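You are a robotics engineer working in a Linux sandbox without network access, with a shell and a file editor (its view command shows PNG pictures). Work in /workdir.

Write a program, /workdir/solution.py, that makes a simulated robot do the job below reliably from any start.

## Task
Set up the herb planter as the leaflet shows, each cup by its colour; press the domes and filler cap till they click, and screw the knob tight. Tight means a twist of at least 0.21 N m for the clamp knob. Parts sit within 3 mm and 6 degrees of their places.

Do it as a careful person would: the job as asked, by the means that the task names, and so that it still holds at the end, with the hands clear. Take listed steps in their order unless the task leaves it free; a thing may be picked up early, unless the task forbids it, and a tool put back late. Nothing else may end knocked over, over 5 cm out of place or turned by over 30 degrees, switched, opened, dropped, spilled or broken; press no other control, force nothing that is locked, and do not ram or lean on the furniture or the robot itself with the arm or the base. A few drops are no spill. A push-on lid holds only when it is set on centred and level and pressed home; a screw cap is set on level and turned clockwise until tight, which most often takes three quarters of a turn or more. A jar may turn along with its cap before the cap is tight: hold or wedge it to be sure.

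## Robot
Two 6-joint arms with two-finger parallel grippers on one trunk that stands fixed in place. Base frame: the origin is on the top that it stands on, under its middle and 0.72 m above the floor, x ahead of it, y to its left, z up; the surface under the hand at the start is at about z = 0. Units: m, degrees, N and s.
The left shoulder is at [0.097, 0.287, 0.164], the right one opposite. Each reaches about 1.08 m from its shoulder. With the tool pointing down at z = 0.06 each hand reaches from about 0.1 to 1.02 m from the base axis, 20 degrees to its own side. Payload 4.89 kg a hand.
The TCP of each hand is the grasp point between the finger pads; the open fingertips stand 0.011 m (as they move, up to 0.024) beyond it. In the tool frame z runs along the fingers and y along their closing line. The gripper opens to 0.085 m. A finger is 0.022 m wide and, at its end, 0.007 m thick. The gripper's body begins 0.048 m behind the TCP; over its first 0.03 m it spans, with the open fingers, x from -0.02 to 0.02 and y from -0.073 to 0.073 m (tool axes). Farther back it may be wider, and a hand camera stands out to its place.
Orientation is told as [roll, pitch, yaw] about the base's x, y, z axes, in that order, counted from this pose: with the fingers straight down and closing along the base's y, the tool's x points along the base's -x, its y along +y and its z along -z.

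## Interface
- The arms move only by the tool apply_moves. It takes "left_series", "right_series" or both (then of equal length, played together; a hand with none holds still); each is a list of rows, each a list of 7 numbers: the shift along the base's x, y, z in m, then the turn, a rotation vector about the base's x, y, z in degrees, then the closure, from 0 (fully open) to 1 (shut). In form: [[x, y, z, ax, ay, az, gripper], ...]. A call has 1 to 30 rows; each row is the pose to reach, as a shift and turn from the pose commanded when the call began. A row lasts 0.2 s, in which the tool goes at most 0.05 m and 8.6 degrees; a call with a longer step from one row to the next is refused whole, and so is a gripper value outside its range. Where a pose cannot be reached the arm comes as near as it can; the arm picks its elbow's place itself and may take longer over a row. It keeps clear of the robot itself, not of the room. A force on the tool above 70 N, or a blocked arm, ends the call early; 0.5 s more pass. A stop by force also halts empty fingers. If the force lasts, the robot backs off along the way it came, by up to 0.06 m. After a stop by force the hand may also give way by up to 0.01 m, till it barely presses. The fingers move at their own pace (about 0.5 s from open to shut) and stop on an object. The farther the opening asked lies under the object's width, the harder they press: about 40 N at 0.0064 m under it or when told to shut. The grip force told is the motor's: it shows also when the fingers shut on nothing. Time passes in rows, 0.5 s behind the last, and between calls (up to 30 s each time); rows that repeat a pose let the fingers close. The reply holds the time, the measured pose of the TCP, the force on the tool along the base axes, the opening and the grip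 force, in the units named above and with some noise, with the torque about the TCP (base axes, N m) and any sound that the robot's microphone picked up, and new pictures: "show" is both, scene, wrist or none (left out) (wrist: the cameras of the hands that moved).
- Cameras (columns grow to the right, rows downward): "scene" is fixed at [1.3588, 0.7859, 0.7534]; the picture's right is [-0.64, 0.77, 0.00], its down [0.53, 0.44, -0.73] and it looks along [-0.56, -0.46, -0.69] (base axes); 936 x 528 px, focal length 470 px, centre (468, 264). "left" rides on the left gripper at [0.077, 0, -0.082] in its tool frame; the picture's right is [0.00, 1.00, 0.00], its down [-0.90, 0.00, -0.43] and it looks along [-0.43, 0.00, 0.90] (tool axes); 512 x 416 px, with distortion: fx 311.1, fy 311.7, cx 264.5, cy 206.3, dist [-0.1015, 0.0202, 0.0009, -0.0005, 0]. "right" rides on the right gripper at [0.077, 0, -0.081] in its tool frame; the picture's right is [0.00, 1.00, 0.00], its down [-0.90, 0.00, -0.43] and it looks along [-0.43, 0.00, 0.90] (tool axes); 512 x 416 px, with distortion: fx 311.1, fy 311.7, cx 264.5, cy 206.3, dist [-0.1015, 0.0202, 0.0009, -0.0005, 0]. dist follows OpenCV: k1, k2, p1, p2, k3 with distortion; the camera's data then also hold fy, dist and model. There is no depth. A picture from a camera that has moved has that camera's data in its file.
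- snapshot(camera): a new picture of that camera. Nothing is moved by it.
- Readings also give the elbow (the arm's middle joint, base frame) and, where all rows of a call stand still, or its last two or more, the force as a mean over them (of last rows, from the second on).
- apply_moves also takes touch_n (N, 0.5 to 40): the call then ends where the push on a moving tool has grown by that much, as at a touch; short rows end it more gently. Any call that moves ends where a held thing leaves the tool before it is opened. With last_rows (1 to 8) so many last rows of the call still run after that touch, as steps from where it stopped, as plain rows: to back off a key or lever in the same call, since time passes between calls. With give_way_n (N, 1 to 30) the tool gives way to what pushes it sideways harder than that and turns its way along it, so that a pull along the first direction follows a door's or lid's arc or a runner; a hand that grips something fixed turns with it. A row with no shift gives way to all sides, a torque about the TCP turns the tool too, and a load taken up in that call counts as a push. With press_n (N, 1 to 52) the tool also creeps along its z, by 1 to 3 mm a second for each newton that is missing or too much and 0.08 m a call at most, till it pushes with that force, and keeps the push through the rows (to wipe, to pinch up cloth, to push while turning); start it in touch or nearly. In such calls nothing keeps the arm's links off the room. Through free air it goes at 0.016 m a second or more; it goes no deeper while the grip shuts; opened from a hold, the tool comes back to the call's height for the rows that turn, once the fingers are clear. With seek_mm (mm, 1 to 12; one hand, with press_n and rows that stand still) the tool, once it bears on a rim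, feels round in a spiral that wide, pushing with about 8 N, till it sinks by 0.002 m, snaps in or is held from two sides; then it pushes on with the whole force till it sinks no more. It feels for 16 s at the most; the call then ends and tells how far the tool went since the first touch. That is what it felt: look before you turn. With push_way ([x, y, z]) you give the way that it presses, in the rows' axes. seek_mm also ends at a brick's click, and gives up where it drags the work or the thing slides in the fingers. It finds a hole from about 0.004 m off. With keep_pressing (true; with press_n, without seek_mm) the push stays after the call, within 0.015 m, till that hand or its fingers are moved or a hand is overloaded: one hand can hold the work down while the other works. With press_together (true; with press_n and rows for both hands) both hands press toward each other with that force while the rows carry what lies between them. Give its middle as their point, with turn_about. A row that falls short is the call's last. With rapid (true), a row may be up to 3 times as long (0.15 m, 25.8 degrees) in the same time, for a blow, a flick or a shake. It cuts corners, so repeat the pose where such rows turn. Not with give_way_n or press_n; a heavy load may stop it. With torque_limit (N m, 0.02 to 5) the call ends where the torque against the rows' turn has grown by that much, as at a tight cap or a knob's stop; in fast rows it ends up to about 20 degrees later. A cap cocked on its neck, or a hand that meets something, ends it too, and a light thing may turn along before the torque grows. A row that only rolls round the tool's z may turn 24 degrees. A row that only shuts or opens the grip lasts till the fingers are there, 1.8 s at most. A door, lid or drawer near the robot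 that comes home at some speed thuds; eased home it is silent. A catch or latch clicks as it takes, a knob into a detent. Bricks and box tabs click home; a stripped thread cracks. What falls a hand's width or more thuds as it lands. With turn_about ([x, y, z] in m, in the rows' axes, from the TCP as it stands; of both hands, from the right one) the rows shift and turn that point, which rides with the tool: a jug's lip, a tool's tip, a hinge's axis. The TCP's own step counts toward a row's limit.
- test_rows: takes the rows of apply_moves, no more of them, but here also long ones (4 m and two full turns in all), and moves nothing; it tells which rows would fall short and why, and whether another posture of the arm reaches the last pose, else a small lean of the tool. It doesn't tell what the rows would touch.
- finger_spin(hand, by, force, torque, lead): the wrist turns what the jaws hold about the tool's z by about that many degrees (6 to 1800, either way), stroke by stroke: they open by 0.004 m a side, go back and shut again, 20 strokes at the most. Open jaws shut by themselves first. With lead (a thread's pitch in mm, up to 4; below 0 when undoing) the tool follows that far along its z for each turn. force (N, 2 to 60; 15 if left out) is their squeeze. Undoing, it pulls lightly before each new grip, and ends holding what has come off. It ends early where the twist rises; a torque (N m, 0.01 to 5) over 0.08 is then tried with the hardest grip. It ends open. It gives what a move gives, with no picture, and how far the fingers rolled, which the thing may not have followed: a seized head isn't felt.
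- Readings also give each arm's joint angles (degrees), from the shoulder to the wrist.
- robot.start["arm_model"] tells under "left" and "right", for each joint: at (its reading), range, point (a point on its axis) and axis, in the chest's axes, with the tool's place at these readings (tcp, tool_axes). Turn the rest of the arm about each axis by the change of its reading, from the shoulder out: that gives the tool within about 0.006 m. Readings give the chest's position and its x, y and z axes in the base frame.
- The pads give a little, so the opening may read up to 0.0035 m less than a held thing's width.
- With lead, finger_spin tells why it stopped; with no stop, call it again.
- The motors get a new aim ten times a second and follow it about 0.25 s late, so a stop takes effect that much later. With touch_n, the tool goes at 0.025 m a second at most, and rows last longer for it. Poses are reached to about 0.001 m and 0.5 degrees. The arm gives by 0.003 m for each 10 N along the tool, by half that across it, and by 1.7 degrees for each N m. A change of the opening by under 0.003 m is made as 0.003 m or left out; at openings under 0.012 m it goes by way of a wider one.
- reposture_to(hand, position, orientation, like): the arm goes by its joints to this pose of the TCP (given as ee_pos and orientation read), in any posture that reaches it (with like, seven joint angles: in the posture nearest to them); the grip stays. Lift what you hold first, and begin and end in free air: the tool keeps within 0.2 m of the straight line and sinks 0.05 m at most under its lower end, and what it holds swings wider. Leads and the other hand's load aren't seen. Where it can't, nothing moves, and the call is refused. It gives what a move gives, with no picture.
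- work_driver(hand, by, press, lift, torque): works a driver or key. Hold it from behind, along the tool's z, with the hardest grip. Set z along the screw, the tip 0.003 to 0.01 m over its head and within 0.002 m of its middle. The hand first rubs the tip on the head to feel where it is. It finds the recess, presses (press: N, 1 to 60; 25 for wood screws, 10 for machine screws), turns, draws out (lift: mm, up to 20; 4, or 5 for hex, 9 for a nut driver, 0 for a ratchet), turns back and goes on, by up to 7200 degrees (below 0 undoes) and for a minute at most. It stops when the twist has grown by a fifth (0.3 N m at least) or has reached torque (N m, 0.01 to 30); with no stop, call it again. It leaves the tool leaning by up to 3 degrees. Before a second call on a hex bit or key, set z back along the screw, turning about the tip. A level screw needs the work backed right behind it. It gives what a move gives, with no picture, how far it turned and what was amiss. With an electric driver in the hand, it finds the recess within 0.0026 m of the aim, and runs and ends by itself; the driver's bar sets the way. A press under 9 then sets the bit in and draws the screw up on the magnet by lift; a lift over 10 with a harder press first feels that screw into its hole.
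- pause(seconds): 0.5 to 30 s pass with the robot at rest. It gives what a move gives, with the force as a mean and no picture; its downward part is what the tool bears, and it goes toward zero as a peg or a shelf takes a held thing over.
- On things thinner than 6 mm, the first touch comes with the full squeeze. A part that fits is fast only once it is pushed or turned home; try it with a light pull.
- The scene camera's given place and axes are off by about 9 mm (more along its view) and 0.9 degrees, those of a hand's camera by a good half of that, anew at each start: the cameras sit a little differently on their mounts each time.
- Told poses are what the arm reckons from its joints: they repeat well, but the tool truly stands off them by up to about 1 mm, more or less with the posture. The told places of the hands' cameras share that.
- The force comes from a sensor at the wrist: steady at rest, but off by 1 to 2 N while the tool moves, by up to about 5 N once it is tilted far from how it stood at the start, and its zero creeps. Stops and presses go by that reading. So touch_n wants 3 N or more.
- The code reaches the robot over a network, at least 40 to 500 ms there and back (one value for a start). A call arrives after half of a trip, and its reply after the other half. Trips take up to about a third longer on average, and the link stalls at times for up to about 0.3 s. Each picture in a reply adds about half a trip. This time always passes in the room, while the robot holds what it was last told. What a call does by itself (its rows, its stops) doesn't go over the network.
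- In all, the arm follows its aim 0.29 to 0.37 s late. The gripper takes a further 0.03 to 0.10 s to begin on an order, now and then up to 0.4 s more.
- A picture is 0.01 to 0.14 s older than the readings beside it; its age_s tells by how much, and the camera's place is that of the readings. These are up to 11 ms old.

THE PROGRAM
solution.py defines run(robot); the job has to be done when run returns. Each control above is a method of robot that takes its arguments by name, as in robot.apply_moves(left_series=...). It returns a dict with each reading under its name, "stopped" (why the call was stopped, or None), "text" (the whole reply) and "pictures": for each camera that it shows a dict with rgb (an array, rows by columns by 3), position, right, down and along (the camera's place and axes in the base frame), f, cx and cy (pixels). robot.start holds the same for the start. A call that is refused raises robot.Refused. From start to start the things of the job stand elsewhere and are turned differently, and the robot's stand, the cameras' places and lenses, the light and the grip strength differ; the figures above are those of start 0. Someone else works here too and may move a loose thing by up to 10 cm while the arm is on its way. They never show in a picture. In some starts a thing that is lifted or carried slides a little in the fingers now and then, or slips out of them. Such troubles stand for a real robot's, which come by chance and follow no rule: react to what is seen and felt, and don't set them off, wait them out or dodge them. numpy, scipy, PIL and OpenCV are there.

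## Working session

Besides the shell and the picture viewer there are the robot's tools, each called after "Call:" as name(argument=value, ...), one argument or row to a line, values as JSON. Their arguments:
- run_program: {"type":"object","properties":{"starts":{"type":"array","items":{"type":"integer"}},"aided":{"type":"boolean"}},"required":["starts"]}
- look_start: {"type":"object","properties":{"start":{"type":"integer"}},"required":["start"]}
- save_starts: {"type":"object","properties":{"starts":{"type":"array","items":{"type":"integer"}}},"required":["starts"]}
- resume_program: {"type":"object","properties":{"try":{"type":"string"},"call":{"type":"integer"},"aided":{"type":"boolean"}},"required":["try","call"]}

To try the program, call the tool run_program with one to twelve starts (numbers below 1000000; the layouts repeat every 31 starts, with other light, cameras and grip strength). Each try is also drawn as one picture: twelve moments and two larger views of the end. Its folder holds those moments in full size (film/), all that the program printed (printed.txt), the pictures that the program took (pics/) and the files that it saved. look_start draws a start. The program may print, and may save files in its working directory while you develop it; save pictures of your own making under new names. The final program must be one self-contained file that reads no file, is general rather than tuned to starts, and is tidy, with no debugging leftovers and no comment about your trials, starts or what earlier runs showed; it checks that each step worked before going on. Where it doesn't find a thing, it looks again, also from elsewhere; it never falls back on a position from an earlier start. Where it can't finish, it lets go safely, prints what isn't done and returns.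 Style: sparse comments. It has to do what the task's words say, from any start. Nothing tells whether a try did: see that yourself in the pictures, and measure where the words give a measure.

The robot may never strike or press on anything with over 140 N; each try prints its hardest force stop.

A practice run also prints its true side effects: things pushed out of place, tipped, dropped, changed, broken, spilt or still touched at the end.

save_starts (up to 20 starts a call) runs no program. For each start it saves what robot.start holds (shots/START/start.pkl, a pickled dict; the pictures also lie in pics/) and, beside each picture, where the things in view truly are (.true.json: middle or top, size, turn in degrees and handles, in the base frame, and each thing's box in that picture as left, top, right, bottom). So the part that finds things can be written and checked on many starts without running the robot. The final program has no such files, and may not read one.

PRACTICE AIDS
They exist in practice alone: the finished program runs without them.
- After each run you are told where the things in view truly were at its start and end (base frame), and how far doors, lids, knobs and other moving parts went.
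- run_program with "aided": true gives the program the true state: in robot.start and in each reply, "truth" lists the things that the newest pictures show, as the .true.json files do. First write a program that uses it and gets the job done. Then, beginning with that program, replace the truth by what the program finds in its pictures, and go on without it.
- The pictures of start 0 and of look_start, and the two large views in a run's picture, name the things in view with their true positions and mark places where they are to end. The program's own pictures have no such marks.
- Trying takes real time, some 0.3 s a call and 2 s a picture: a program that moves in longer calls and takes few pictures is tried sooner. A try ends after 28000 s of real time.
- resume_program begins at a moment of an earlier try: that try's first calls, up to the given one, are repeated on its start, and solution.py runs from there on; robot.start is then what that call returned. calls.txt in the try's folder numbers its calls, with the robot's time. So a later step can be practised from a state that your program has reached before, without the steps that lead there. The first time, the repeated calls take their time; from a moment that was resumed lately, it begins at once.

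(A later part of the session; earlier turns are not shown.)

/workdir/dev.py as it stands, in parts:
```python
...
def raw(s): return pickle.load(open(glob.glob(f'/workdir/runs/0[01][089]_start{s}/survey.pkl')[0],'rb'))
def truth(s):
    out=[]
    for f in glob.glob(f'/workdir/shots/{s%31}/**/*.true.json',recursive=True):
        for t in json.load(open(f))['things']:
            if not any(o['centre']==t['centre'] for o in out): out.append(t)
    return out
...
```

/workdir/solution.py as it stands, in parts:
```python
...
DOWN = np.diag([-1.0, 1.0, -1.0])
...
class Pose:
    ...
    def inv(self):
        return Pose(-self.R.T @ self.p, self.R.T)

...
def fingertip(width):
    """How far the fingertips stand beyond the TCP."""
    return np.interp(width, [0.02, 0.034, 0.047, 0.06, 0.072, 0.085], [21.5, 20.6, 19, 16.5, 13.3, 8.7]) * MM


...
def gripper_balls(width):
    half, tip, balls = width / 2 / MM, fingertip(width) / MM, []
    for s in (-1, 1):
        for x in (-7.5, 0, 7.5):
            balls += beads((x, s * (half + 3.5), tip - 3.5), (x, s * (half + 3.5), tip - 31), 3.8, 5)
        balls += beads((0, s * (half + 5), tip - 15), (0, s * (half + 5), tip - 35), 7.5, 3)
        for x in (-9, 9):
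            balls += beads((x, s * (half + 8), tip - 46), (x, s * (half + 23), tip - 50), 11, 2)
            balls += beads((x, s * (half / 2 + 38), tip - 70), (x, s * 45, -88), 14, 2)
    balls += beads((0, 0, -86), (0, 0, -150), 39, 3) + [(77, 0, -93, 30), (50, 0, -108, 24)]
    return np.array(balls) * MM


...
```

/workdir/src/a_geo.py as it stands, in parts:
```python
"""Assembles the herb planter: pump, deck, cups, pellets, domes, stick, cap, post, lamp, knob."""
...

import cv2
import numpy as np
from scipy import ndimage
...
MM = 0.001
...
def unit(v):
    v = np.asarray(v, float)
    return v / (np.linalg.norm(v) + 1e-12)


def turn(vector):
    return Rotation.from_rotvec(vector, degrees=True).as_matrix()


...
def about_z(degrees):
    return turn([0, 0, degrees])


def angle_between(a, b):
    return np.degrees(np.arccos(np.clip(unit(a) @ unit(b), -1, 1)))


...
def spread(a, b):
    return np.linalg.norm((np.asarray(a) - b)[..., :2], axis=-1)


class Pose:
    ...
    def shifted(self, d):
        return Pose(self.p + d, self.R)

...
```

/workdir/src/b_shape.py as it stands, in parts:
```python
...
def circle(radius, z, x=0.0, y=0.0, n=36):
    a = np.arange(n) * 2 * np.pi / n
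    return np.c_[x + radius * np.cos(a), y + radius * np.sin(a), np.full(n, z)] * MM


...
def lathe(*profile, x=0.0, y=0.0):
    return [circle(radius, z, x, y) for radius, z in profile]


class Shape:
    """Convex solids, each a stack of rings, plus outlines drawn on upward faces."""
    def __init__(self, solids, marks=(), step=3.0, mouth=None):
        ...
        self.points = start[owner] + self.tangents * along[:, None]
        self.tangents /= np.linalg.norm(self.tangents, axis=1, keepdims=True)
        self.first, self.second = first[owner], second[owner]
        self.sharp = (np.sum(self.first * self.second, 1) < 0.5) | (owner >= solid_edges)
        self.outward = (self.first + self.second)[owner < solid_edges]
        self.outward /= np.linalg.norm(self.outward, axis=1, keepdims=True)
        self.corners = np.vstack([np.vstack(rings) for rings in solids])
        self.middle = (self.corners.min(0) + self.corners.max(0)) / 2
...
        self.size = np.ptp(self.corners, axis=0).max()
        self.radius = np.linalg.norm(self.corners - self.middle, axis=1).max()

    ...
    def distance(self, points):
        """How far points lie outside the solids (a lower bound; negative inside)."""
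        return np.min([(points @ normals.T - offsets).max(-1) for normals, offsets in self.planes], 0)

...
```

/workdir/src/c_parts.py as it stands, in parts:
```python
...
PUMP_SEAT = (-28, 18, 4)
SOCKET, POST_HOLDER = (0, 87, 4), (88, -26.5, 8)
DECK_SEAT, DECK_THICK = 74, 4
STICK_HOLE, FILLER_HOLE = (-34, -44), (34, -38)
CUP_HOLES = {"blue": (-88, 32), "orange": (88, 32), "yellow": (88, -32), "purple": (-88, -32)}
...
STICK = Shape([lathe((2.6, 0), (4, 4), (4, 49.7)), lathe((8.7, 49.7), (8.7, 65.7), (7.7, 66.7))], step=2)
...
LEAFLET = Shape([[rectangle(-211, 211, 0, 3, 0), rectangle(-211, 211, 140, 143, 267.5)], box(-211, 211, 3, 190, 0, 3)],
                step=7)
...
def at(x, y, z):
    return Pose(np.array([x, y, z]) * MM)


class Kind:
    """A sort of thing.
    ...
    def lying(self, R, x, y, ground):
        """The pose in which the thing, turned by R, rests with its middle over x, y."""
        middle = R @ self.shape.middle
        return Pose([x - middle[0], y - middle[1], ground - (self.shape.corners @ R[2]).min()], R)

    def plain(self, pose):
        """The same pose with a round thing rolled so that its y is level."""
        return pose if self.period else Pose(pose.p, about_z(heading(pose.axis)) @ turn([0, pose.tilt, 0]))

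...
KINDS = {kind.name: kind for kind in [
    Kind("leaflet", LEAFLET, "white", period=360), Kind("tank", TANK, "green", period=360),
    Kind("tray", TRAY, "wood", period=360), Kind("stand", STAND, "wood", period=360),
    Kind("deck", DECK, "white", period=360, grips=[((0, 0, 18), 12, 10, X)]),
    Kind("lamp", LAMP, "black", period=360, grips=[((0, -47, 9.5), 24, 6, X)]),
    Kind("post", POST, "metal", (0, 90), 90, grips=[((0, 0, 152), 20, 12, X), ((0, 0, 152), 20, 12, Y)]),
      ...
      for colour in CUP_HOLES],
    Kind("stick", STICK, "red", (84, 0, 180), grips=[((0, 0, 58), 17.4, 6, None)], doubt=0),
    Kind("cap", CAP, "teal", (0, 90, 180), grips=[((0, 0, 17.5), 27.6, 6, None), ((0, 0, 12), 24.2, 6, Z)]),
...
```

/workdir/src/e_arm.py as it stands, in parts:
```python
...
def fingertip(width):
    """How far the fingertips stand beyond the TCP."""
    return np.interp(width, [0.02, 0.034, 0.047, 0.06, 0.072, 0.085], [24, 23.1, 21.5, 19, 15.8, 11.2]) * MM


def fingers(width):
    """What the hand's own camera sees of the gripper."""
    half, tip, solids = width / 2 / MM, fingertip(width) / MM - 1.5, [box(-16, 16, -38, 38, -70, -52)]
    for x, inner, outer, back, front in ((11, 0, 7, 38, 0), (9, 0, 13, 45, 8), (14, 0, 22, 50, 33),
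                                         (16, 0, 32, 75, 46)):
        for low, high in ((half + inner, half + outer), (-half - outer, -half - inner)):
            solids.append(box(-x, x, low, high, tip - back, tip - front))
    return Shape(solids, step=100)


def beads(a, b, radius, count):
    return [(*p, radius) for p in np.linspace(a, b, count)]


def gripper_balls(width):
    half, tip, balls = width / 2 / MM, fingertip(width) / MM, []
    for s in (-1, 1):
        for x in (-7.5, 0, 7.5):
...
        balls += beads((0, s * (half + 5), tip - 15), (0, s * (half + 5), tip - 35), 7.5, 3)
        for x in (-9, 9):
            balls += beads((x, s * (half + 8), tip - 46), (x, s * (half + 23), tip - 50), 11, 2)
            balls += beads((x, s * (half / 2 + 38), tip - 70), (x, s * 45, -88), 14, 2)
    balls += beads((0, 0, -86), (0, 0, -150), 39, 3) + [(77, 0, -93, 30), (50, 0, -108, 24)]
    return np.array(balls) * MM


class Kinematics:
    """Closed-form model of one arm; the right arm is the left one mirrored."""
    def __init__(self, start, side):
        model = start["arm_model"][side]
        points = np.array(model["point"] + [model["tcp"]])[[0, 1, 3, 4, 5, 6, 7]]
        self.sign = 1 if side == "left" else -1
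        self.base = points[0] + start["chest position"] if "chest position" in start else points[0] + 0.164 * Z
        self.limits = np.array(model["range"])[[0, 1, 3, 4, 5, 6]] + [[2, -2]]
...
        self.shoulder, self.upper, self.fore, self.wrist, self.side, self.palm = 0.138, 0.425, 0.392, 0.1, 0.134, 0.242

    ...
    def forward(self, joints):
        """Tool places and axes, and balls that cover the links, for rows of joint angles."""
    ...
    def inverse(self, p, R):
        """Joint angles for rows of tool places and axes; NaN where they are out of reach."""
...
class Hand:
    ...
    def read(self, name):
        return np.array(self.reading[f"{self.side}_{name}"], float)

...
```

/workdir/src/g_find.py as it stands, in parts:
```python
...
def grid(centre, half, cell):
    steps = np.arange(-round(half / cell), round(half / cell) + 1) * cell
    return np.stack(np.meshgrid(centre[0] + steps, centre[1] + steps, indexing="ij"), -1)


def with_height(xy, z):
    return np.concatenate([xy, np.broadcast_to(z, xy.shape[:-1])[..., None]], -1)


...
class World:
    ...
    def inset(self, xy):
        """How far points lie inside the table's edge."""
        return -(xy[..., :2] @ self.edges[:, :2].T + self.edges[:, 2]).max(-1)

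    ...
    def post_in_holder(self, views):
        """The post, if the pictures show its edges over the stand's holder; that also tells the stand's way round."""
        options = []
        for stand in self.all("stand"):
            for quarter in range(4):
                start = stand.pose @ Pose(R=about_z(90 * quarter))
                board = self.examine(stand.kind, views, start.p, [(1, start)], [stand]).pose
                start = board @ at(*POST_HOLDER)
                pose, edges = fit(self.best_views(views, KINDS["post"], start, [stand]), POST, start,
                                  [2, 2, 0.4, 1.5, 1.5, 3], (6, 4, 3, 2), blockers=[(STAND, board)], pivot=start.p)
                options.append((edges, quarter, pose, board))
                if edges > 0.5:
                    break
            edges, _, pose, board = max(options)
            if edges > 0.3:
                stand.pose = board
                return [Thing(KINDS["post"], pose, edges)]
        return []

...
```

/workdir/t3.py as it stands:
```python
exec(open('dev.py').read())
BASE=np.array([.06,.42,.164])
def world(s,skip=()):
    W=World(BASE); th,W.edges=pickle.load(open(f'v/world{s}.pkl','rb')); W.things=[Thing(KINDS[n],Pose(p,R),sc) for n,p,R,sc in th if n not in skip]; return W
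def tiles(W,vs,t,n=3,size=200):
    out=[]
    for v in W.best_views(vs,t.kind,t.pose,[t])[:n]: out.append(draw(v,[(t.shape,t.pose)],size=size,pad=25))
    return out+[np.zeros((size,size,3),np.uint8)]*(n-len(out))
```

```bash
cd /workdir
cat > src/h_plan.py <<'E'


# ---------------------------------------------------------------- planning

HOVER, LIFT, FAR = 0.08, 0.045, 0.05
PILLARS = Shape([lathe((70, 0), (70, 900), x=0, y=0)], step=900)


class Seat:
    """Where a part belongs, in the frame of the thing that takes it (lengths in mm).

    depth: how far it goes in; pitch: the most that the tool may lean on it; drop: how early it may be let go."""

    def __init__(self, part, host, place, depth, pitch=0, drop=0, push=0):
        self.part, self.host, self.place, self.pitch, self.push = part, host, place, pitch, push
        self.depth, self.drop = depth * MM, drop * MM


class Grip:
    """A tool pose on a thing, with the thing's width there and the opening to come with."""

    def __init__(self, tool, point, width, opening, direct):
        self.tool, self.point, self.width, self.opening, self.direct = tool, point, width, opening, direct


def holds(kind):
    """Ways to hold a thing, in its own frame: places, axes, grip points, widths and how poor each is."""
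    rows = []
    for point, width, bite, line in kind.grips:
        lines = [spin @ X for spin in kind.spins] if line is None else [line, -line]
        for y in lines:
            for pitch in np.arange(-180, 180, 7.5):
                z = turn(y * pitch) @ (X if y[2] else -Z)
                x = np.cross(y, z)
                for slide, depth, cost in ((0, bite, 0), (0, 4, 4), (5, 4, 8), (-5, 4, 8), (7, 2.5, 25), (-7, 2.5, 25)):
                    p = (point + slide * x + depth * z) * MM - fingertip(width * MM) * z
                    rows.append((p, np.c_[x, y, z], np.array(point) * MM, width * MM, cost + 40 * abs(y[2])))
    return [np.array(column) for column in zip(*rows)]


def stack(poses):
    return np.array([pose.p for pose in poses]), np.array([pose.R for pose in poses])


def degrees_of(cosine):
    return np.degrees(np.arccos(np.clip(cosine, -1, 1)))


class Planner:
    def __init__(self, world, arm):
        self.world, self.arm = world, arm
        self.holds = {name: holds(kind) for name, kind in KINDS.items() if kind.grips}
        self.own_base = Shape([lathe((85, 0), (85, 240), x=arm.base[0] / MM, y=arm.base[1] / MM)], step=900)

    def gaps(self, centres, radii, skip=(), extra=()):
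        """For each row of balls, the least gap to the table and the things, up to FAR."""
        radii = np.broadcast_to(radii, centres.shape[:-1])
        gap = np.minimum(centres[..., 2] - radii, FAR)
        bodies = [(t.kind.body, t.pose) for t in self.world.things if t not in skip]
        for body, pose in bodies + [(shape, Pose()) for shape in extra]:
            local = pose.local(centres)
            outside = np.maximum(np.abs(local - body.middle) - np.ptp(body.corners, axis=0) / 2, 0)
            bound = np.sqrt(np.sum(outside ** 2, -1)) - radii
            near = bound < gap
            if near.any():
                gap[near] = np.minimum(gap[near], np.maximum(bound[near], body.distance(local[near]) - radii[near]))
        return gap.min(-1)

    def room(self, p, R, width, skip=(), held=None):
        """The gap that arm, gripper and load keep in each of these tool poses; -1 where it is out of reach."""
        p, R = np.reshape(p, (-1, 3)), np.reshape(R, (-1, 3, 3))
        joints = self.arm.inverse(p, R)
        room, good = np.full(len(p), -1.0), np.flatnonzero(~np.isnan(joints[:, 0]))
        balls = gripper_balls(width)
        if held:
            thing, hold = held
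            skip = [*skip, thing]
            balls = np.vstack([balls, np.c_[hold(thing.shape.outline), np.zeros(len(thing.shape.outline))]])
        for rows in np.array_split(good, len(good) // 250 + 1) if len(good) else ():
            centres = np.einsum("nij,mj->nmi", R[rows], balls[:, :3]) + p[rows, None]
            _, _, links, radii = self.arm.forward(joints[rows])
            room[rows] = np.minimum(self.gaps(centres, balls[:, 3], skip, (PILLARS, self.own_base)),
                                    self.gaps(links, radii + 0.004, [held[0]] if held else ()))
        return room

    def room_along(self, p, R, ways, width, skip=()):
        """The least gap over shifted copies of tool poses."""
        return np.min([self.room(p + way, R, width, skip) for way in ways], 0)

    def placings(self, thing, hold, width, seat, near):
        """The best tool pose that puts a held thing on its seat, if there is one."""
        host = self.world.one(seat.host)
        goal = Pose(host.pose(seat.place.p), about_z(host.pose.yaw) @ seat.place.R)
        p, R = stack([goal @ Pose(R=spin) @ hold.inv for spin in thing.kind.spins])
        ways = [Z * (seat.drop + rise) for rise in (0.003, seat.depth, seat.depth + HOVER)]
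        room = self.room_along(p, R, ways, width + 0.01, [thing])
        twist = self.arm.inverse(p, R)[:, 5]
        cost = np.abs(twist - near[5]) / 20 + np.abs(twist) / 40 - np.minimum(room, 0.012) / MM
        best = np.argmin(np.where(room > 0, cost, np.inf))
        return Pose(p[best], R[best]) if room[best] > 0 else None

    def grip(self, thing, seat, near):
        """The best way to pick a thing up for its seat, from a hand that stands at the joint angles `near`."""
        pose = thing.kind.plain(thing.pose)
        p, R, points, widths, cost = self.holds[thing.name]
        pitch = degrees_of(-R[:, 2, 2])
        p, R = pose(p), pose.R @ R
        tilt, roll = degrees_of(-R[:, 2, 2]), np.abs(90 - degrees_of(R[:, 2, 1]))
        joints = self.arm.inverse(p, R)
        stages = (pitch > seat.pitch + 1).astype(int) + (pitch > 61) + (pitch > 136)
        cost = (cost + 100 * stages + 0.3 * tilt + np.maximum(tilt - 45, 0) + 0.8 * roll + 0.5 * pitch
                + np.abs(joints[:, 5] - near[5]) / 15 + np.maximum(np.abs(joints[:, 5]) - 150, 0) / 3
                + np.maximum(30 - joints[:, 2], 0))
        order = np.flatnonzero((tilt < 76) & ~np.isnan(cost))
        order = order[np.argsort(cost[order])]
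        options = []
        for batch in np.array_split(order, len(order) // 120 + 1):
            if options and len(batch) and cost[batch[0]] > min(options, key=lambda o: o[0])[0] + 15:
                break
            for width in np.unique(widths[batch]):
                for spare in (0.016, 0.008):
                    rows, opening = batch[widths[batch] == width], width + spare
                    back = -R[rows, :, 2]
                    room = self.room(p[rows], R[rows], width, [thing]) + 0.004
                    for way in (0 * back, 0.025 * back, 0.05 * back, HOVER * back, LIFT * Z + 0 * back):
                        keep = room > 0.005
                        rows, back, way, room = rows[keep], back[keep], way[keep], room[keep]
                        room = np.minimum(room, self.room(p[rows] + way, R[rows], opening, [thing]) + 0.004)
                        break
                    for share, rise in ((0.025, 0), (0.05, 0), (HOVER, 0), (0, LIFT)):
                        keep = room > 0.005
                        rows, back, room = rows[keep], back[keep], room[keep]
                        way = share * back + rise * Z
                        room = np.minimum(room, self.room(p[rows] + way, R[rows], opening, [thing]) + 0.004)
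E
python - <<'E'
s=open('/workdir/src/h_plan.py').read()
s=s[:s.index('        options = []\n        for batch')]
s+='''        best = (np.inf, None)
        for batch in np.array_split(order, len(order) // 80 + 1):
            if not len(batch) or cost[batch[0]] > best[0]:
                break
            options = []
            for width, spare in [(width, spare) for width in np.unique(widths[batch]) for spare in (0.016, 0.008)]:
                rows, room = self.approachable(thing, p, R, batch[widths[batch] == width], width, width + spare)
                costs = cost[rows] + 8 * (spare < 0.01) + 2 * np.maximum(0.008 - room, 0) / MM
                options += zip(costs, rows, [width + spare] * len(rows))
            for total, k, opening in sorted(options)[:4]:
                tool = Pose(p[k], R[k])
                direct = not stages[k] and self.placings(thing, tool.inv @ pose, widths[k], seat, joints[k]) is not None
                total += 100 * (not stages[k] and not direct)
                if total < best[0]:
                    best = total, Grip(tool, pose(points[k]), widths[k], opening, direct)
                if direct or stages[k]:
                    break
        return best[1]

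    def approachable(self, thing, p, R, rows, width, opening):
        """Those rows of tool poses that the open hand can come to and the shut hand can lift from."""
        room = np.full(len(rows), FAR)
        for back, rise, size in ((0, 0, width), (0, 0, opening), (0.025, 0, opening), (0.05, 0, opening),
                                 (HOVER, 0, opening), (0, LIFT, width)):
            room = np.minimum(room, self.room(p[rows] - back * R[rows, :, 2] + rise * Z, R[rows], size, [thing]))
            rows, room = rows[room > 0.001], room[room > 0.001]
        balls = gripper_balls(opening)
        centres = thing.pose.local(np.einsum("nij,mj->nmi", R[rows], balls[:, :3]) + p[rows, None])
        keep = (thing.shape.distance(centres) - balls[:, 3]).min(1, initial=1) > 0.001
        return rows[keep], room[keep]

    def resting_place(self, thing, hold, width, here):
        """A tool pose that sets a held thing down on free ground, as upright as the grip allows."""
        world, kind = self.world, thing.kind
        xy = grid(world.centre, 0.5, 0.025).reshape(-1, 2)
        reach, size = spread(xy, self.arm.base[:2]), 0.03 + kind.shape.size / 2
        xy = xy[(world.inset(xy) > size + 0.02) & (reach > 0.42) & (reach < 0.8)]
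        ground = world.ground(xy, 0.02, [thing])
        rim = world.ground(xy[:, None] + circle(size / MM, 0, n=8)[:, :2], 0.02, [thing])
        balls = with_height(xy, ground)[:, None] + np.outer([size + 0.001, size + 0.06], Z)
        gaps = self.gaps(balls, np.array([size, size + 0.03]), [thing])
        cost = spread(xy, here.p[:2]) + 2 * np.abs(spread(xy, self.arm.base[:2]) - 0.68)
        cost[(gaps < 0) | (rim != ground[:, None]).any(1)] = np.inf
        upright = angle_between(hold.axis, -Z) < 62
        rests = kind.rests[:1] if upright and kind.rests[0][2, 2] > 0.9 else [r for r in kind.rests if abs(r[2, 2]) < 0.5]
        turns = np.array([about_z(yaw) @ rest @ spin for rest in rests or kind.rests for spin in kind.spins
                          for yaw in (range(0, 360, 30) if kind.period or abs(rest[2, 2]) < 0.5 else [0])])
        tools = turns @ hold.R.T
        tilt = degrees_of(-tools[:, 2, 2])
        turns, tilt = turns[tilt < tilt.min() + 8], tilt[tilt < tilt.min() + 8]
        for k in np.argsort(cost)[:min(40, np.isfinite(cost).sum())]:
            p, R = stack([kind.lying(turned, *xy[k], ground[k]) @ hold.inv for turned in turns])
            room = self.room_along(p, R, [0.003 * Z, HOVER * Z, -HOVER * R[:, :, 2]], width + 0.012, [thing])
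            outward = turns[:, :2, 2] @ unit(xy[k] - self.arm.base[:2])
            swing = np.abs(self.arm.inverse(p, R)[:, 5] - self.arm.inverse(here.p, here.R)[0, 5])
            poor = np.where(room > 0, tilt + 20 * outward + swing / 15 - np.minimum(room, 0.01) / MM, np.inf)
            if np.isfinite(poor.min()):
                return Pose(p[poor.argmin()], R[poor.argmin()])
        return None

    def path(self, start, goal, width, held=None):
        """Poses from start to goal: the joints' own way, each pose raised as far as the things need."""
        ends = self.arm.inverse(*stack([start, goal]))
        if np.isnan(ends).any():
            return None
        p, R, _, _ = self.arm.forward(np.linspace(*ends, 60))
        strides = np.maximum(spread(p[1:], p[:-1]) / 0.025, Rotation.from_matrix(R[1:] @ R[:-1].swapaxes(1, 2)).magnitude() / 0.13)
        way = np.r_[0, np.cumsum(strides + 1e-6)]
        shares = np.interp(np.linspace(0, way[-1], int(way[-1]) + 2), way, np.linspace(0, 1, 60))
        p, R, _, _ = self.arm.forward(ends[0] + np.outer(shares, ends[1] - ends[0]))
        levels = np.arange(-0.3, 0.5, 0.02)
        heights = (start.p[2] + shares * (goal.p[2] - start.p[2]))[:, None] + levels if False else None
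        return heights
'''
s=s[:s.index('        levels = np.arange(-0.3')]
s+='''        levels = np.unique(np.r_[np.arange(0.06, 0.47, 0.02), start.p[2], goal.p[2]])
        places = with_height(np.repeat(p[:, None, :2], len(levels), 1), levels)
        room = self.room(places, np.repeat(R, len(levels), 0), width, held=held).reshape(len(p), -1)
        toll = 1 + (10 * levels if held else 0) + (np.maximum(FAR * (0.6 if held else 1) - room, 0) / 0.005) ** 2
        toll[room < 0.002] = np.inf
        first, last = np.searchsorted(levels, [start.p[2], goal.p[2]])
        for column, level in ((0, first), (-1, last)):
            if room[column, level] > -1:
                tight = np.isinf(toll[column]) & (room[column] > -1) & (np.abs(levels - levels[level] - 0.02) < 0.021)
                toll[column, tight] = 200
        cells = cheapest(toll, levels, (0, first), (len(p) - 1, last))
        return cells and [Pose(places[cell], R[cell[0]]) for cell in cells[1:-1]] + [goal]


def cheapest(toll, levels, start, goal):
    """The cheapest way through a table of columns and levels."""
    queue, came = [(0.0, start, None)], {}
    while queue:
        total, cell, before = heapq.heappop(queue)
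        if cell in came:
            continue
        came[cell] = before
        if cell == goal:
            cells = [cell]
            while came[cells[-1]]:
                cells.append(came[cells[-1]])
            return cells[::-1]
        for across, up in ((1, 0), (1, 1), (1, -1), (0, 1), (0, -1)):
            column, level = cell[0] + across, cell[1] + up
            if column < len(toll) and 0 <= level < len(levels) and np.isfinite(toll[column, level]):
                length = np.hypot(across, (levels[level] - levels[cell[1]]) / 0.02)
                heapq.heappush(queue, (total + length * toll[column, level], (column, level), cell))
    return None
'''
open('/workdir/src/h_plan.py','w').write(s)
s=open('/workdir/src/a_geo.py').read()
s=s.replace('import cv2\n','import heapq\n\nimport cv2\n'); open('/workdir/src/a_geo.py','w').write(s)
s=open('/workdir/src/b_shape.py').read()
s=s.replace('''        self.size = np.ptp''','''        self.outline = self.points[np.random.default_rng(0).permutation(len(self.points))[:70]]
        self.size = np.ptp''')
open('/workdir/src/b_shape.py','w').write(s)
s=open('/workdir/src/e_arm.py').read()
s=s.replace("[21.5, 20.6, 19, 16.5, 13.3, 8.7]","[24, 23.1, 21.5, 19, 15.8, 11.2]")
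s=s.replace("half, tip, solids = width / 2 / MM, fingertip(width) / MM, [box","half, tip, solids = width / 2 / MM, fingertip(width) / MM - 1.5, [box")
s=s.replace('''            balls += beads((x, s * (half + 3.5), tip - 3.5), (x, s * (half + 3.5), tip - 31), 3.8, 5)''','''            balls += beads((x, s * (half + 3.5), tip - 3.8), (x, s * (half + 3.5), tip - 31), 3.8, 5)''')
s=s.replace("+ [[2, -2]]","+ [[2, -2]]\n        self.limits[2, 0] = 12")
open('/workdir/src/e_arm.py','w').write(s)
E
cat > src/i_job.py <<'E'


# ---------------------------------------------------------------- the job

CUP_LEVEL = DECK_THICK - 40.3
SEATS = [Seat("pump", "tank", at(*PUMP_SEAT), 11), Seat("deck", "tank", at(0, 0, DECK_SEAT), 6),
         *[Seat(colour, "deck", at(*hole, CUP_LEVEL), 40.3, 16, 4) for colour, hole in CUP_HOLES.items()],
         *[Seat("pellet", "deck", at(*hole, CUP_LEVEL + 6.5), 50, 46, 12) for hole in CUP_HOLES.values()],
         *[Seat("dome", "deck", at(*hole, CUP_LEVEL + 49.5), 20, push=40) for hole in CUP_HOLES.values()],
         Seat("stick", "deck", at(*STICK_HOLE, DECK_THICK - 49.7), 49.7, 53, 8),
         Seat("cap", "deck", at(*FILLER_HOLE, DECK_THICK - 9.6), 9.6, push=40),
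         Seat("post", "tank", at(*SOCKET), 56), Seat("lamp", "post", at(0, 0, 170), 30),
         Seat("knob", "post", at(0, 0, 188), 12)]
E
cat > tplan.py <<'E'
exec(open('t3.py').read())
import time
def setup(s):
    W=world(s); arm=Kinematics(raw(s)['start'],'left'); return W,arm,Planner(W,arm)
if __name__=='__main__':
 for s in map(int,sys.argv[1:]):
    W,arm,P=setup(s); near=np.array([0,20,80,90,90,0.]); out=[]; t0=time.time(); L=W.one('leaflet')
    for seat in SEATS:
        c=[t for t in W.all(seat.part) if not t.home]
        gs=[(t,P.grip(t,seat,near)) for t in c]; gs.sort(key=lambda x:(x[1] is None,spread(x[0].middle,arm.base)))
        t,g=gs[0]; tag=''
        if g is None:
            W.things.remove(L); g=P.grip(t,seat,near); W.things.append(L); tag='LEAF' if g else 'NONE'
        if g is None: out.append(f'{seat.part}:NONE(r{spread(t.middle,arm.base):.2f},t{t.pose.tilt:.0f})')
        else:
            tl=angle_between(g.tool.axis,-Z)
            if tag or not g.direct or tl>1 and seat.part!='stick': out.append(f'{seat.part}:{tag}{"" if g.direct else "*"}{tl:.0f}(r{spread(t.middle,arm.base):.2f})')
        h=W.one(seat.host).pose; t.pose=Pose(h(seat.place.p),about_z(h.yaw)); t.home=True
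    print(s,f'{time.time()-t0:.0f}s',*out,flush=True)
E
export OMP_NUM_THREADS=1 OPENBLAS_NUM_THREADS=1; (python tplan.py $(seq 2 17) > v/f1.txt 2>&1 &  python tplan.py $(seq 18 31) > v/f2.txt 2>&1; wait); cat v/f1.txt v/f2.txt | cut -c1-280
```

```text
2 3s pump:*0(r0.64) deck:4(r0.28) dome:*7(r0.75) dome:*23(r0.99) dome:*30(r1.01) stick:*4(r0.88) cap:*8(r0.92)
3 5s orange:LEAF15(r0.96) yellow:*2(r0.67) pellet:*53(r0.84) pellet:8(r0.88) pellet:LEAF38(r1.04) dome:LEAF*38(r1.05) stick:*29(r0.98) cap:*15(r0.84) knob:LEAF0(r0.88)
4 3s orange:*30(r0.99) pellet:8(r0.89) dome:*15(r0.94) cap:*45(r1.07) knob:*7(r0.64)
5 4s pump:LEAF*7(r0.93) orange:15(r0.85) purple:8(r0.79) pellet:8(r0.89) dome:19(r0.79) dome:*38(r0.96) dome:*21(r0.97) stick:NONE(r0.92,t84) cap:*7(r0.67) lamp:10(r0.65) knob:LEAF0(r0.84)
6 3s orange:7(r0.69) pellet:23(r0.93) dome:*36(r1.02) cap:*15(r0.65) knob:*21(r0.88)
7 3s orange:*23(r0.86) dome:*15(r0.93) cap:*7(r0.67) knob:*15(r0.94)
8 3s orange:15(r0.97) dome:6(r0.62) knob:*17(r0.97)
9 5s pump:*0(r0.53) orange:LEAF15(r0.94) pellet:LEAF8(r0.90) dome:1(r0.82) dome:*45(r1.03) cap:*8(r0.91) knob:LEAF0(r0.83)
10 3s orange:8(r0.91) yellow:*12(r0.65) pellet:23(r0.97) dome:*16(r0.95) dome:*23(r0.96)
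11 3s pump:*8(r0.91) orange:*42(r0.98) yellow:7(r0.61) pellet:45(r1.06) dome:*10(r0.92) knob:*15(r0.66)
12 3s pump:*0(r0.62) deck:3(r0.34) pellet:15(r0.92) pellet:15(r0.94) cap:*0(r0.64)
13 4s orange:*30(r0.89) yellow:7(r0.66) purple:8(r0.83) pellet:8(r0.88) pellet:45(r1.05) dome:*8(r0.93) dome:LEAF*8(r0.91) dome:LEAF*15(r0.97) knob:*22(r0.80)
14 3s yellow:*15(r0.61) pellet:15(r0.93) dome:*7(r0.67) dome:*15(r0.96) dome:*38(r1.03) knob:1(r0.70)
15 3s orange:*38(r0.80) pellet:23(r0.91) dome:1(r0.60) stick:*28(r0.80) knob:*8(r0.84)
16 3s pump:*27(r0.72) pellet:8(r0.89) dome:*23(r0.98) dome:*24(r0.98) stick:*32(r0.62) knob:*38(r1.02)
17 5s orange:*45(r0.91) yellow:*8(r0.63) purple:8(r0.80) pellet:45(r0.98) pellet:LEAF0(r0.73) dome:*37(r0.99) stick:*2(r0.67)
18 4s pump:LEAF*30(r1.01) orange:*25(r0.80) pellet:LEAF8(r0.90) dome:*15(r0.95) knob:LEAF*15(r0.95)
19 4s pump:*8(r0.88) deck:3(r0.38) orange:15(r0.75) yellow:*12(r0.65) pellet:30(r1.01) dome:LEAF*45(r1.07) stick:NONE(r0.68,t84) cap:*15(r0.94) lamp:2(r0.70) knob:*30(r0.92)
20 3s pump:*5(r0.74) orange:8(r0.92) pellet:45(r1.06) dome:*23(r0.97) stick:*28(r0.78) knob:*38(r1.03)
21 3s pellet:23(r0.97) dome:*15(r0.95) knob:*7(r0.63)
22 3s orange:7(r0.67) yellow:7(r0.60) pellet:8(r0.90) dome:*8(r0.93) dome:*23(r0.97) dome:*28(r1.01) knob:5(r0.70)
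23 3s deck:*15(r0.23) dome:*8(r0.94) dome:*15(r0.96)
24 3s deck:4(r0.29) orange:15(r0.96) dome:1(r0.67) dome:6(r0.76) dome:*8(r0.94)
25 4s deck:3(r0.35) orange:15(r0.89) purple:8(r0.83) pellet:8(r0.88) pellet:45(r0.93) pellet:45(r0.98) dome:*30(r0.82) dome:*23(r0.98) knob:1(r0.87)
26 3s orange:8(r0.81) dome:*7(r0.51) dome:*16(r0.94) cap:*30(r0.94) knob:*7(r0.70)
27 4s pump:*0(r0.59) orange:15(r0.90) purple:8(r0.85) pellet:8(r0.89) dome:*22(r0.72) dome:*8(r0.91) dome:*30(r1.00) stick:LEAF39(r0.93) cap:2(r0.78) knob:*53(r0.98)
28 4s deck:3(r0.41) orange:LEAF0(r0.79) purple:8(r0.83) pellet:8(r0.88) pellet:LEAF15(r0.94) dome:*14(r0.95) dome:*22(r0.97) cap:*8(r0.90) knob:*15(r0.68)
29 3s pellet:8(r0.89) dome:8(r0.79) dome:*23(r0.99) dome:*30(r1.02) knob:*30(r0.99)
30 3s orange:*33(r0.69) pellet:30(r1.02) dome:*22(r0.61) stick:*28(r0.73) cap:*14(r0.95)
31 3s pump:LEAF*30(r0.99) orange:LEAF*31(r1.00) purple:8(r0.84) pellet:1(r0.84) pellet:8(r0.88) dome:*37(r1.02) dome:LEAF*53(r1.08) stick:LEAF31(r0.87) knob:*8(r0.93)
```

```bash
cd /workdir; cat >> t3.py <<'E'
def why(P,T,width,skip=()):
    q=P.arm.inverse(T.p,T.R)
    if np.isnan(q[0,0]): return 'IK'
    b=gripper_balls(width); _,_,l,r=P.arm.forward(q); c=np.vstack([T(b[:,:3]),l[0]]); r=np.r_[b[:,3],r+.004]; best=(9,)
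    for t in P.world.things+[None]:
        if t in skip: continue
        d=(t.kind.body.distance(t.pose.local(c)) if t else c[:,2])-r; k=d.argmin()
        best=min(best,(round(float(d[k])*1e3,1),t.name if t else 'table',f'g{k}' if k<len(b) else f'l{k-len(b)}'))
    return best
E
cat > t4.py <<'E'
exec(open('tplan.py').read().split("if __name__")[0])
near=np.array([0,20,80,90,90,0.])
for s in (2,9,12,27):
    W,arm,P=setup(s); t=W.one('pump'); g=P.grip(t,SEATS[0],near); hold=g.tool.inv@t.pose; G=W.one('tank').pose@SEATS[0].place
    print(s,g.width,[[why(P,(G@Pose(R=sp)@hold.inv).shifted(Z*z),g.width+.01,[t]) for z in(.003,.09)] for sp in t.kind.spins])
for s in (5,19):
    W,arm,P=setup(s); t=W.one('stick'); pose=t.kind.plain(t.pose); print(s,t.pose.p,t.middle,t.pose.tilt,[(x['centre'],x['tilt']) for x in truth(s) if 'stick' in x['name']])
    p,R,pt,w,c=P.holds['stick']; p,R=pose(p),pose.R@R
    ok=np.flatnonzero((np.abs(R[:,2,1])<.01)&(R[:,2,2]<-.6)&(c==4))
    print([why(P,Pose(p[k],R[k]),.025,[t]) for k in ok[::3]])
E
python t4.py
```

```text
2 0.032 [[(-11.0, 'tank', 'g49'), (9,)], [(-11.0, 'tank', 'g19'), (9,)]]
9 0.032 [[(-29.1, 'leaflet', 'l25'), (9,)], [(-29.1, 'leaflet', 'l25'), (9,)]]
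12 0.032 [[(-11.0, 'tank', 'g49'), (9,)], [(-11.0, 'tank', 'g19'), (9,)]]
27 0.032 [[(-11.0, 'tank', 'g19'), (9,)], [(-11.0, 'tank', 'g49'), (9,)]]
5 [0.9723 0.3023 0.0036] [0.9743 0.3354 0.0071] 84.00009167734476 [([0.974, 0.334, 0.012], 74)]
['IK', 'IK', 'IK', 'IK', 'IK', 'IK', 'IK', 'IK', 'IK', 'IK']
19 [0.7682 0.3733 0.0036] [0.7424 0.3941 0.0071] 84.0000162064514 [([0.742, 0.395, 0.007], 84)]
[(-16.2, 'tray', 'g55'), (-10.2, 'tank', 'g41'), (-10.5, 'tank', 'g46'), (-7.9, 'tank', 'g52'), (-49.6, 'leaflet', 'l24'), (-49.6, 'leaflet', 'l24'), (-14.1, 'tank', 'g55'), (-10.5, 'tank', 'g24'), (-10.2, 'tank', 'g15'), (-9.4, 'tank', 'g15')]
```

```bash
cd /workdir; python - <<'E'
s=open('src/h_plan.py').read()
i=s.index('def holds('); j=s.index('def stack(')
s=s[:i]+'''def holds(kind):
    """Ways to hold a thing, in its own frame: places, axes, grip points, widths and how poor each is."""
    rows = []
    for number, (point, width, bite, line) in enumerate(kind.grips):
        lines = circle(1000, 0, n=48) if line is None else np.array([line, -line])
        pitches = np.arange(-180, 180, 7.5)
        y = np.repeat(lines, len(pitches), 0)
        z = turn(y * np.tile(pitches, len(lines))[:, None]) @ (X if y[0, 2] else -Z)
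        x, ones = np.cross(y, z), np.ones(len(y))
        for slide, depth, cost in ((0, bite, 0), (0, 3.5, 5), (5, 4, 8), (-5, 4, 8), (7, 2.5, 25), (-7, 2.5, 25)):
            p = (point + slide * x + depth * z) * MM - fingertip(width * MM) * z
            rows.append((p, np.stack([x, y, z], -1), np.outer(ones, point) * MM, ones * width * MM,
                         ones * (cost + 40 * (number > 0 and not kind.period))))
    return [np.concatenate(column) for column in zip(*rows)]


'''+s[j:]
s=s.replace('''        self.holds = {name: holds(kind) for name, kind in KINDS.items() if kind.grips}
''','').replace("self.holds[thing.name]","holds(thing.kind)")
i=s.index('            for total, k, opening in sorted(options)'); j=s.index('        return best[1]')
s=s[:i]+'''            for total, k, opening in sorted(options):
                if total >= best[0]:
                    break
                tool = Pose(p[k], R[k])
                direct = not stages[k] and self.placing(thing, tool.inv @ pose, widths[k], seat, joints[k]) is not None
                total += 100 * (not stages[k] and not direct)
                if total < best[0]:
                    best = total, Grip(tool, pose(points[k]), widths[k], opening, direct)
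'''+s[j:]
s=s.replace("def placings(","def placing(")
s=s.replace('''    def grip(self, thing, seat, near):''','''    def can_do(self, thing, seat):
        """Whether the thing can be picked up, and its seat be reached with the plainest hold."""
        point, width, bite, line = thing.kind.grips[0]
        hold = Pose(np.array(point) * MM + (fingertip(width * MM) - bite * MM) * Z, about_z(90) @ DOWN).inv
        near = np.zeros(6)
        return self.placing(thing, hold, width * MM, seat, near) is not None and self.grip(thing, seat, near) is not None

    def grip(self, thing, seat, near):''')
open('src/h_plan.py','w').write(s)
s=open('src/c_parts.py').read()
s=s.replace('''    Kind("stick", STICK, "red", (84, 0, 180), grips=[((0, 0, 58), 17.4, 6, None)], doubt=0),''','''    Kind("stick", STICK, "red", (84, 0, 180), grips=[((0, 0, 58), 17.4, 6, None), ((0, 0, 30), 8, 3, None)], doubt=0),''')
open('src/c_parts.py','w').write(s)
E
cat > tplan.py <<'E'
exec(open('t3.py').read())
import time
def setup(s):
    W=world(s); arm=Kinematics(raw(s)['start'],'left'); return W,arm,Planner(W,arm)
if __name__=='__main__':
 for s in map(int,sys.argv[1:]):
    W,arm,P=setup(s); near=np.array([0,20,80,90,90,0.]); out=[]; t0=time.time(); L=W.one('leaflet'); L0=L.pose
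    for seat in SEATS:
        c=[t for t in W.all(seat.part) if not t.home]
        c.sort(key=lambda t:(not P.can_do(t,seat),spread(t.middle,arm.base))); t=c[0]
        if not P.can_do(t,seat):
            res=[]
            for name,d in (('back',Y),('bl',unit(Y-X)),('br',unit(Y+X)),('l',-X),('r',X)):
                for k in (2,4,6,8,10,13,16,20):
                    L.pose=L0@Pose(d*k/100)
                    if P.can_do(t,seat): res.append(f'{name}{k}'); break
            L.pose=L0; out.append(f'{seat.part}(r{spread(t.middle,arm.base):.2f}):'+','.join(res))
        h=W.one(seat.host).pose; t.pose=Pose(h(seat.place.p),about_z(h.yaw)); t.home=True
    print(s,f'{time.time()-t0:.0f}s base gap{LEAFLET.distance(L0.local([.06,.42,0.002]))*100:.0f}',L0.local([.06,.42,0])[:2].round(2),*out,flush=True)
E
export OMP_NUM_THREADS=1 OPENBLAS_NUM_THREADS=1; (python tplan.py $(seq 2 17) > v/f1.txt 2>&1 &  python tplan.py $(seq 18 31) > v/f2.txt 2>&1; wait); cat v/f1.txt v/f2.txt | cut -c1-330
```

```text
2 6s base gap15 [-0.36  0.13]
3 27s base gap11 [-0.32  0.25] orange(r0.96):back2,bl2,br2,r2 pellet(r1.04):back2,bl2,br2,r2 dome(r1.05):back2,bl2,br2,r2 knob(r0.88):back2,bl6,br2,r4
4 6s base gap16 [-0.37  0.23]
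5 69s base gap11 [-0.32  0.26] pump(r0.93):back2,bl10,br2,r4 stick(r0.92): knob(r0.84):back2,bl2,br2,r2
6 6s base gap14 [-0.35  0.25]
7 7s base gap10 [-0.31  0.25]
8 6s base gap16 [-0.37  0.13]
9 54s base gap19 [ 0.4  -0.03] pump(r0.53):l20 orange(r0.94):back8,br13 pellet(r0.90):back4,bl4,br8,l4 knob(r0.83):back2,bl2,br6,l4
10 6s base gap15 [-0.36  0.21]
11 6s base gap11 [-0.32  0.17]
12 7s base gap9 [-0.3   0.22]
13 26s base gap11 [-0.3  0.3] dome(r0.91):back2,br2,r4 dome(r0.97):back2,bl2,br2,r2
14 8s base gap9 [-0.31  0.19]
15 8s base gap8 [-0.29  0.23]
16 9s base gap11 [-0.32  0.1 ]
17 23s base gap9 [-0.3   0.27] pellet(r0.73):back2,bl2,br2,r2
18 31s base gap11 [-0.32  0.28] pump(r1.01):back4,br4,r6 pellet(r0.90):back4,bl20,br4,r6 knob(r0.95):back4,bl13,br2,r4
19 12s base gap11 [-0.32  0.19] dome(r1.07):back2,bl2,br2
20 6s base gap16 [-0.37  0.21]
21 6s base gap12 [-0.33  0.09]
22 6s base gap12 [-0.33  0.2 ]
23 6s base gap9 [-0.3   0.16]
24 6s base gap13 [-0.34  0.16]
25 9s base gap10 [-0.31  0.28]
26 7s base gap9 [-0.3   0.22]
27 25s base gap9 [-0.3   0.22] stick(r0.93):back2,bl6,br2,r4
28 24s base gap9 [-0.29  0.28] orange(r0.79):back2,bl2,br2,r2 pellet(r0.94):back2,br4,r4
29 6s base gap18 [-0.39  0.23]
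30 7s base gap10 [-0.31  0.13]
31 43s base gap14 [-0.31  0.33] pump(r0.99):back13,br8 orange(r1.00):back2,br2,r4 dome(r1.08):back10,br8 stick(r0.87):back4,br4,r2
```

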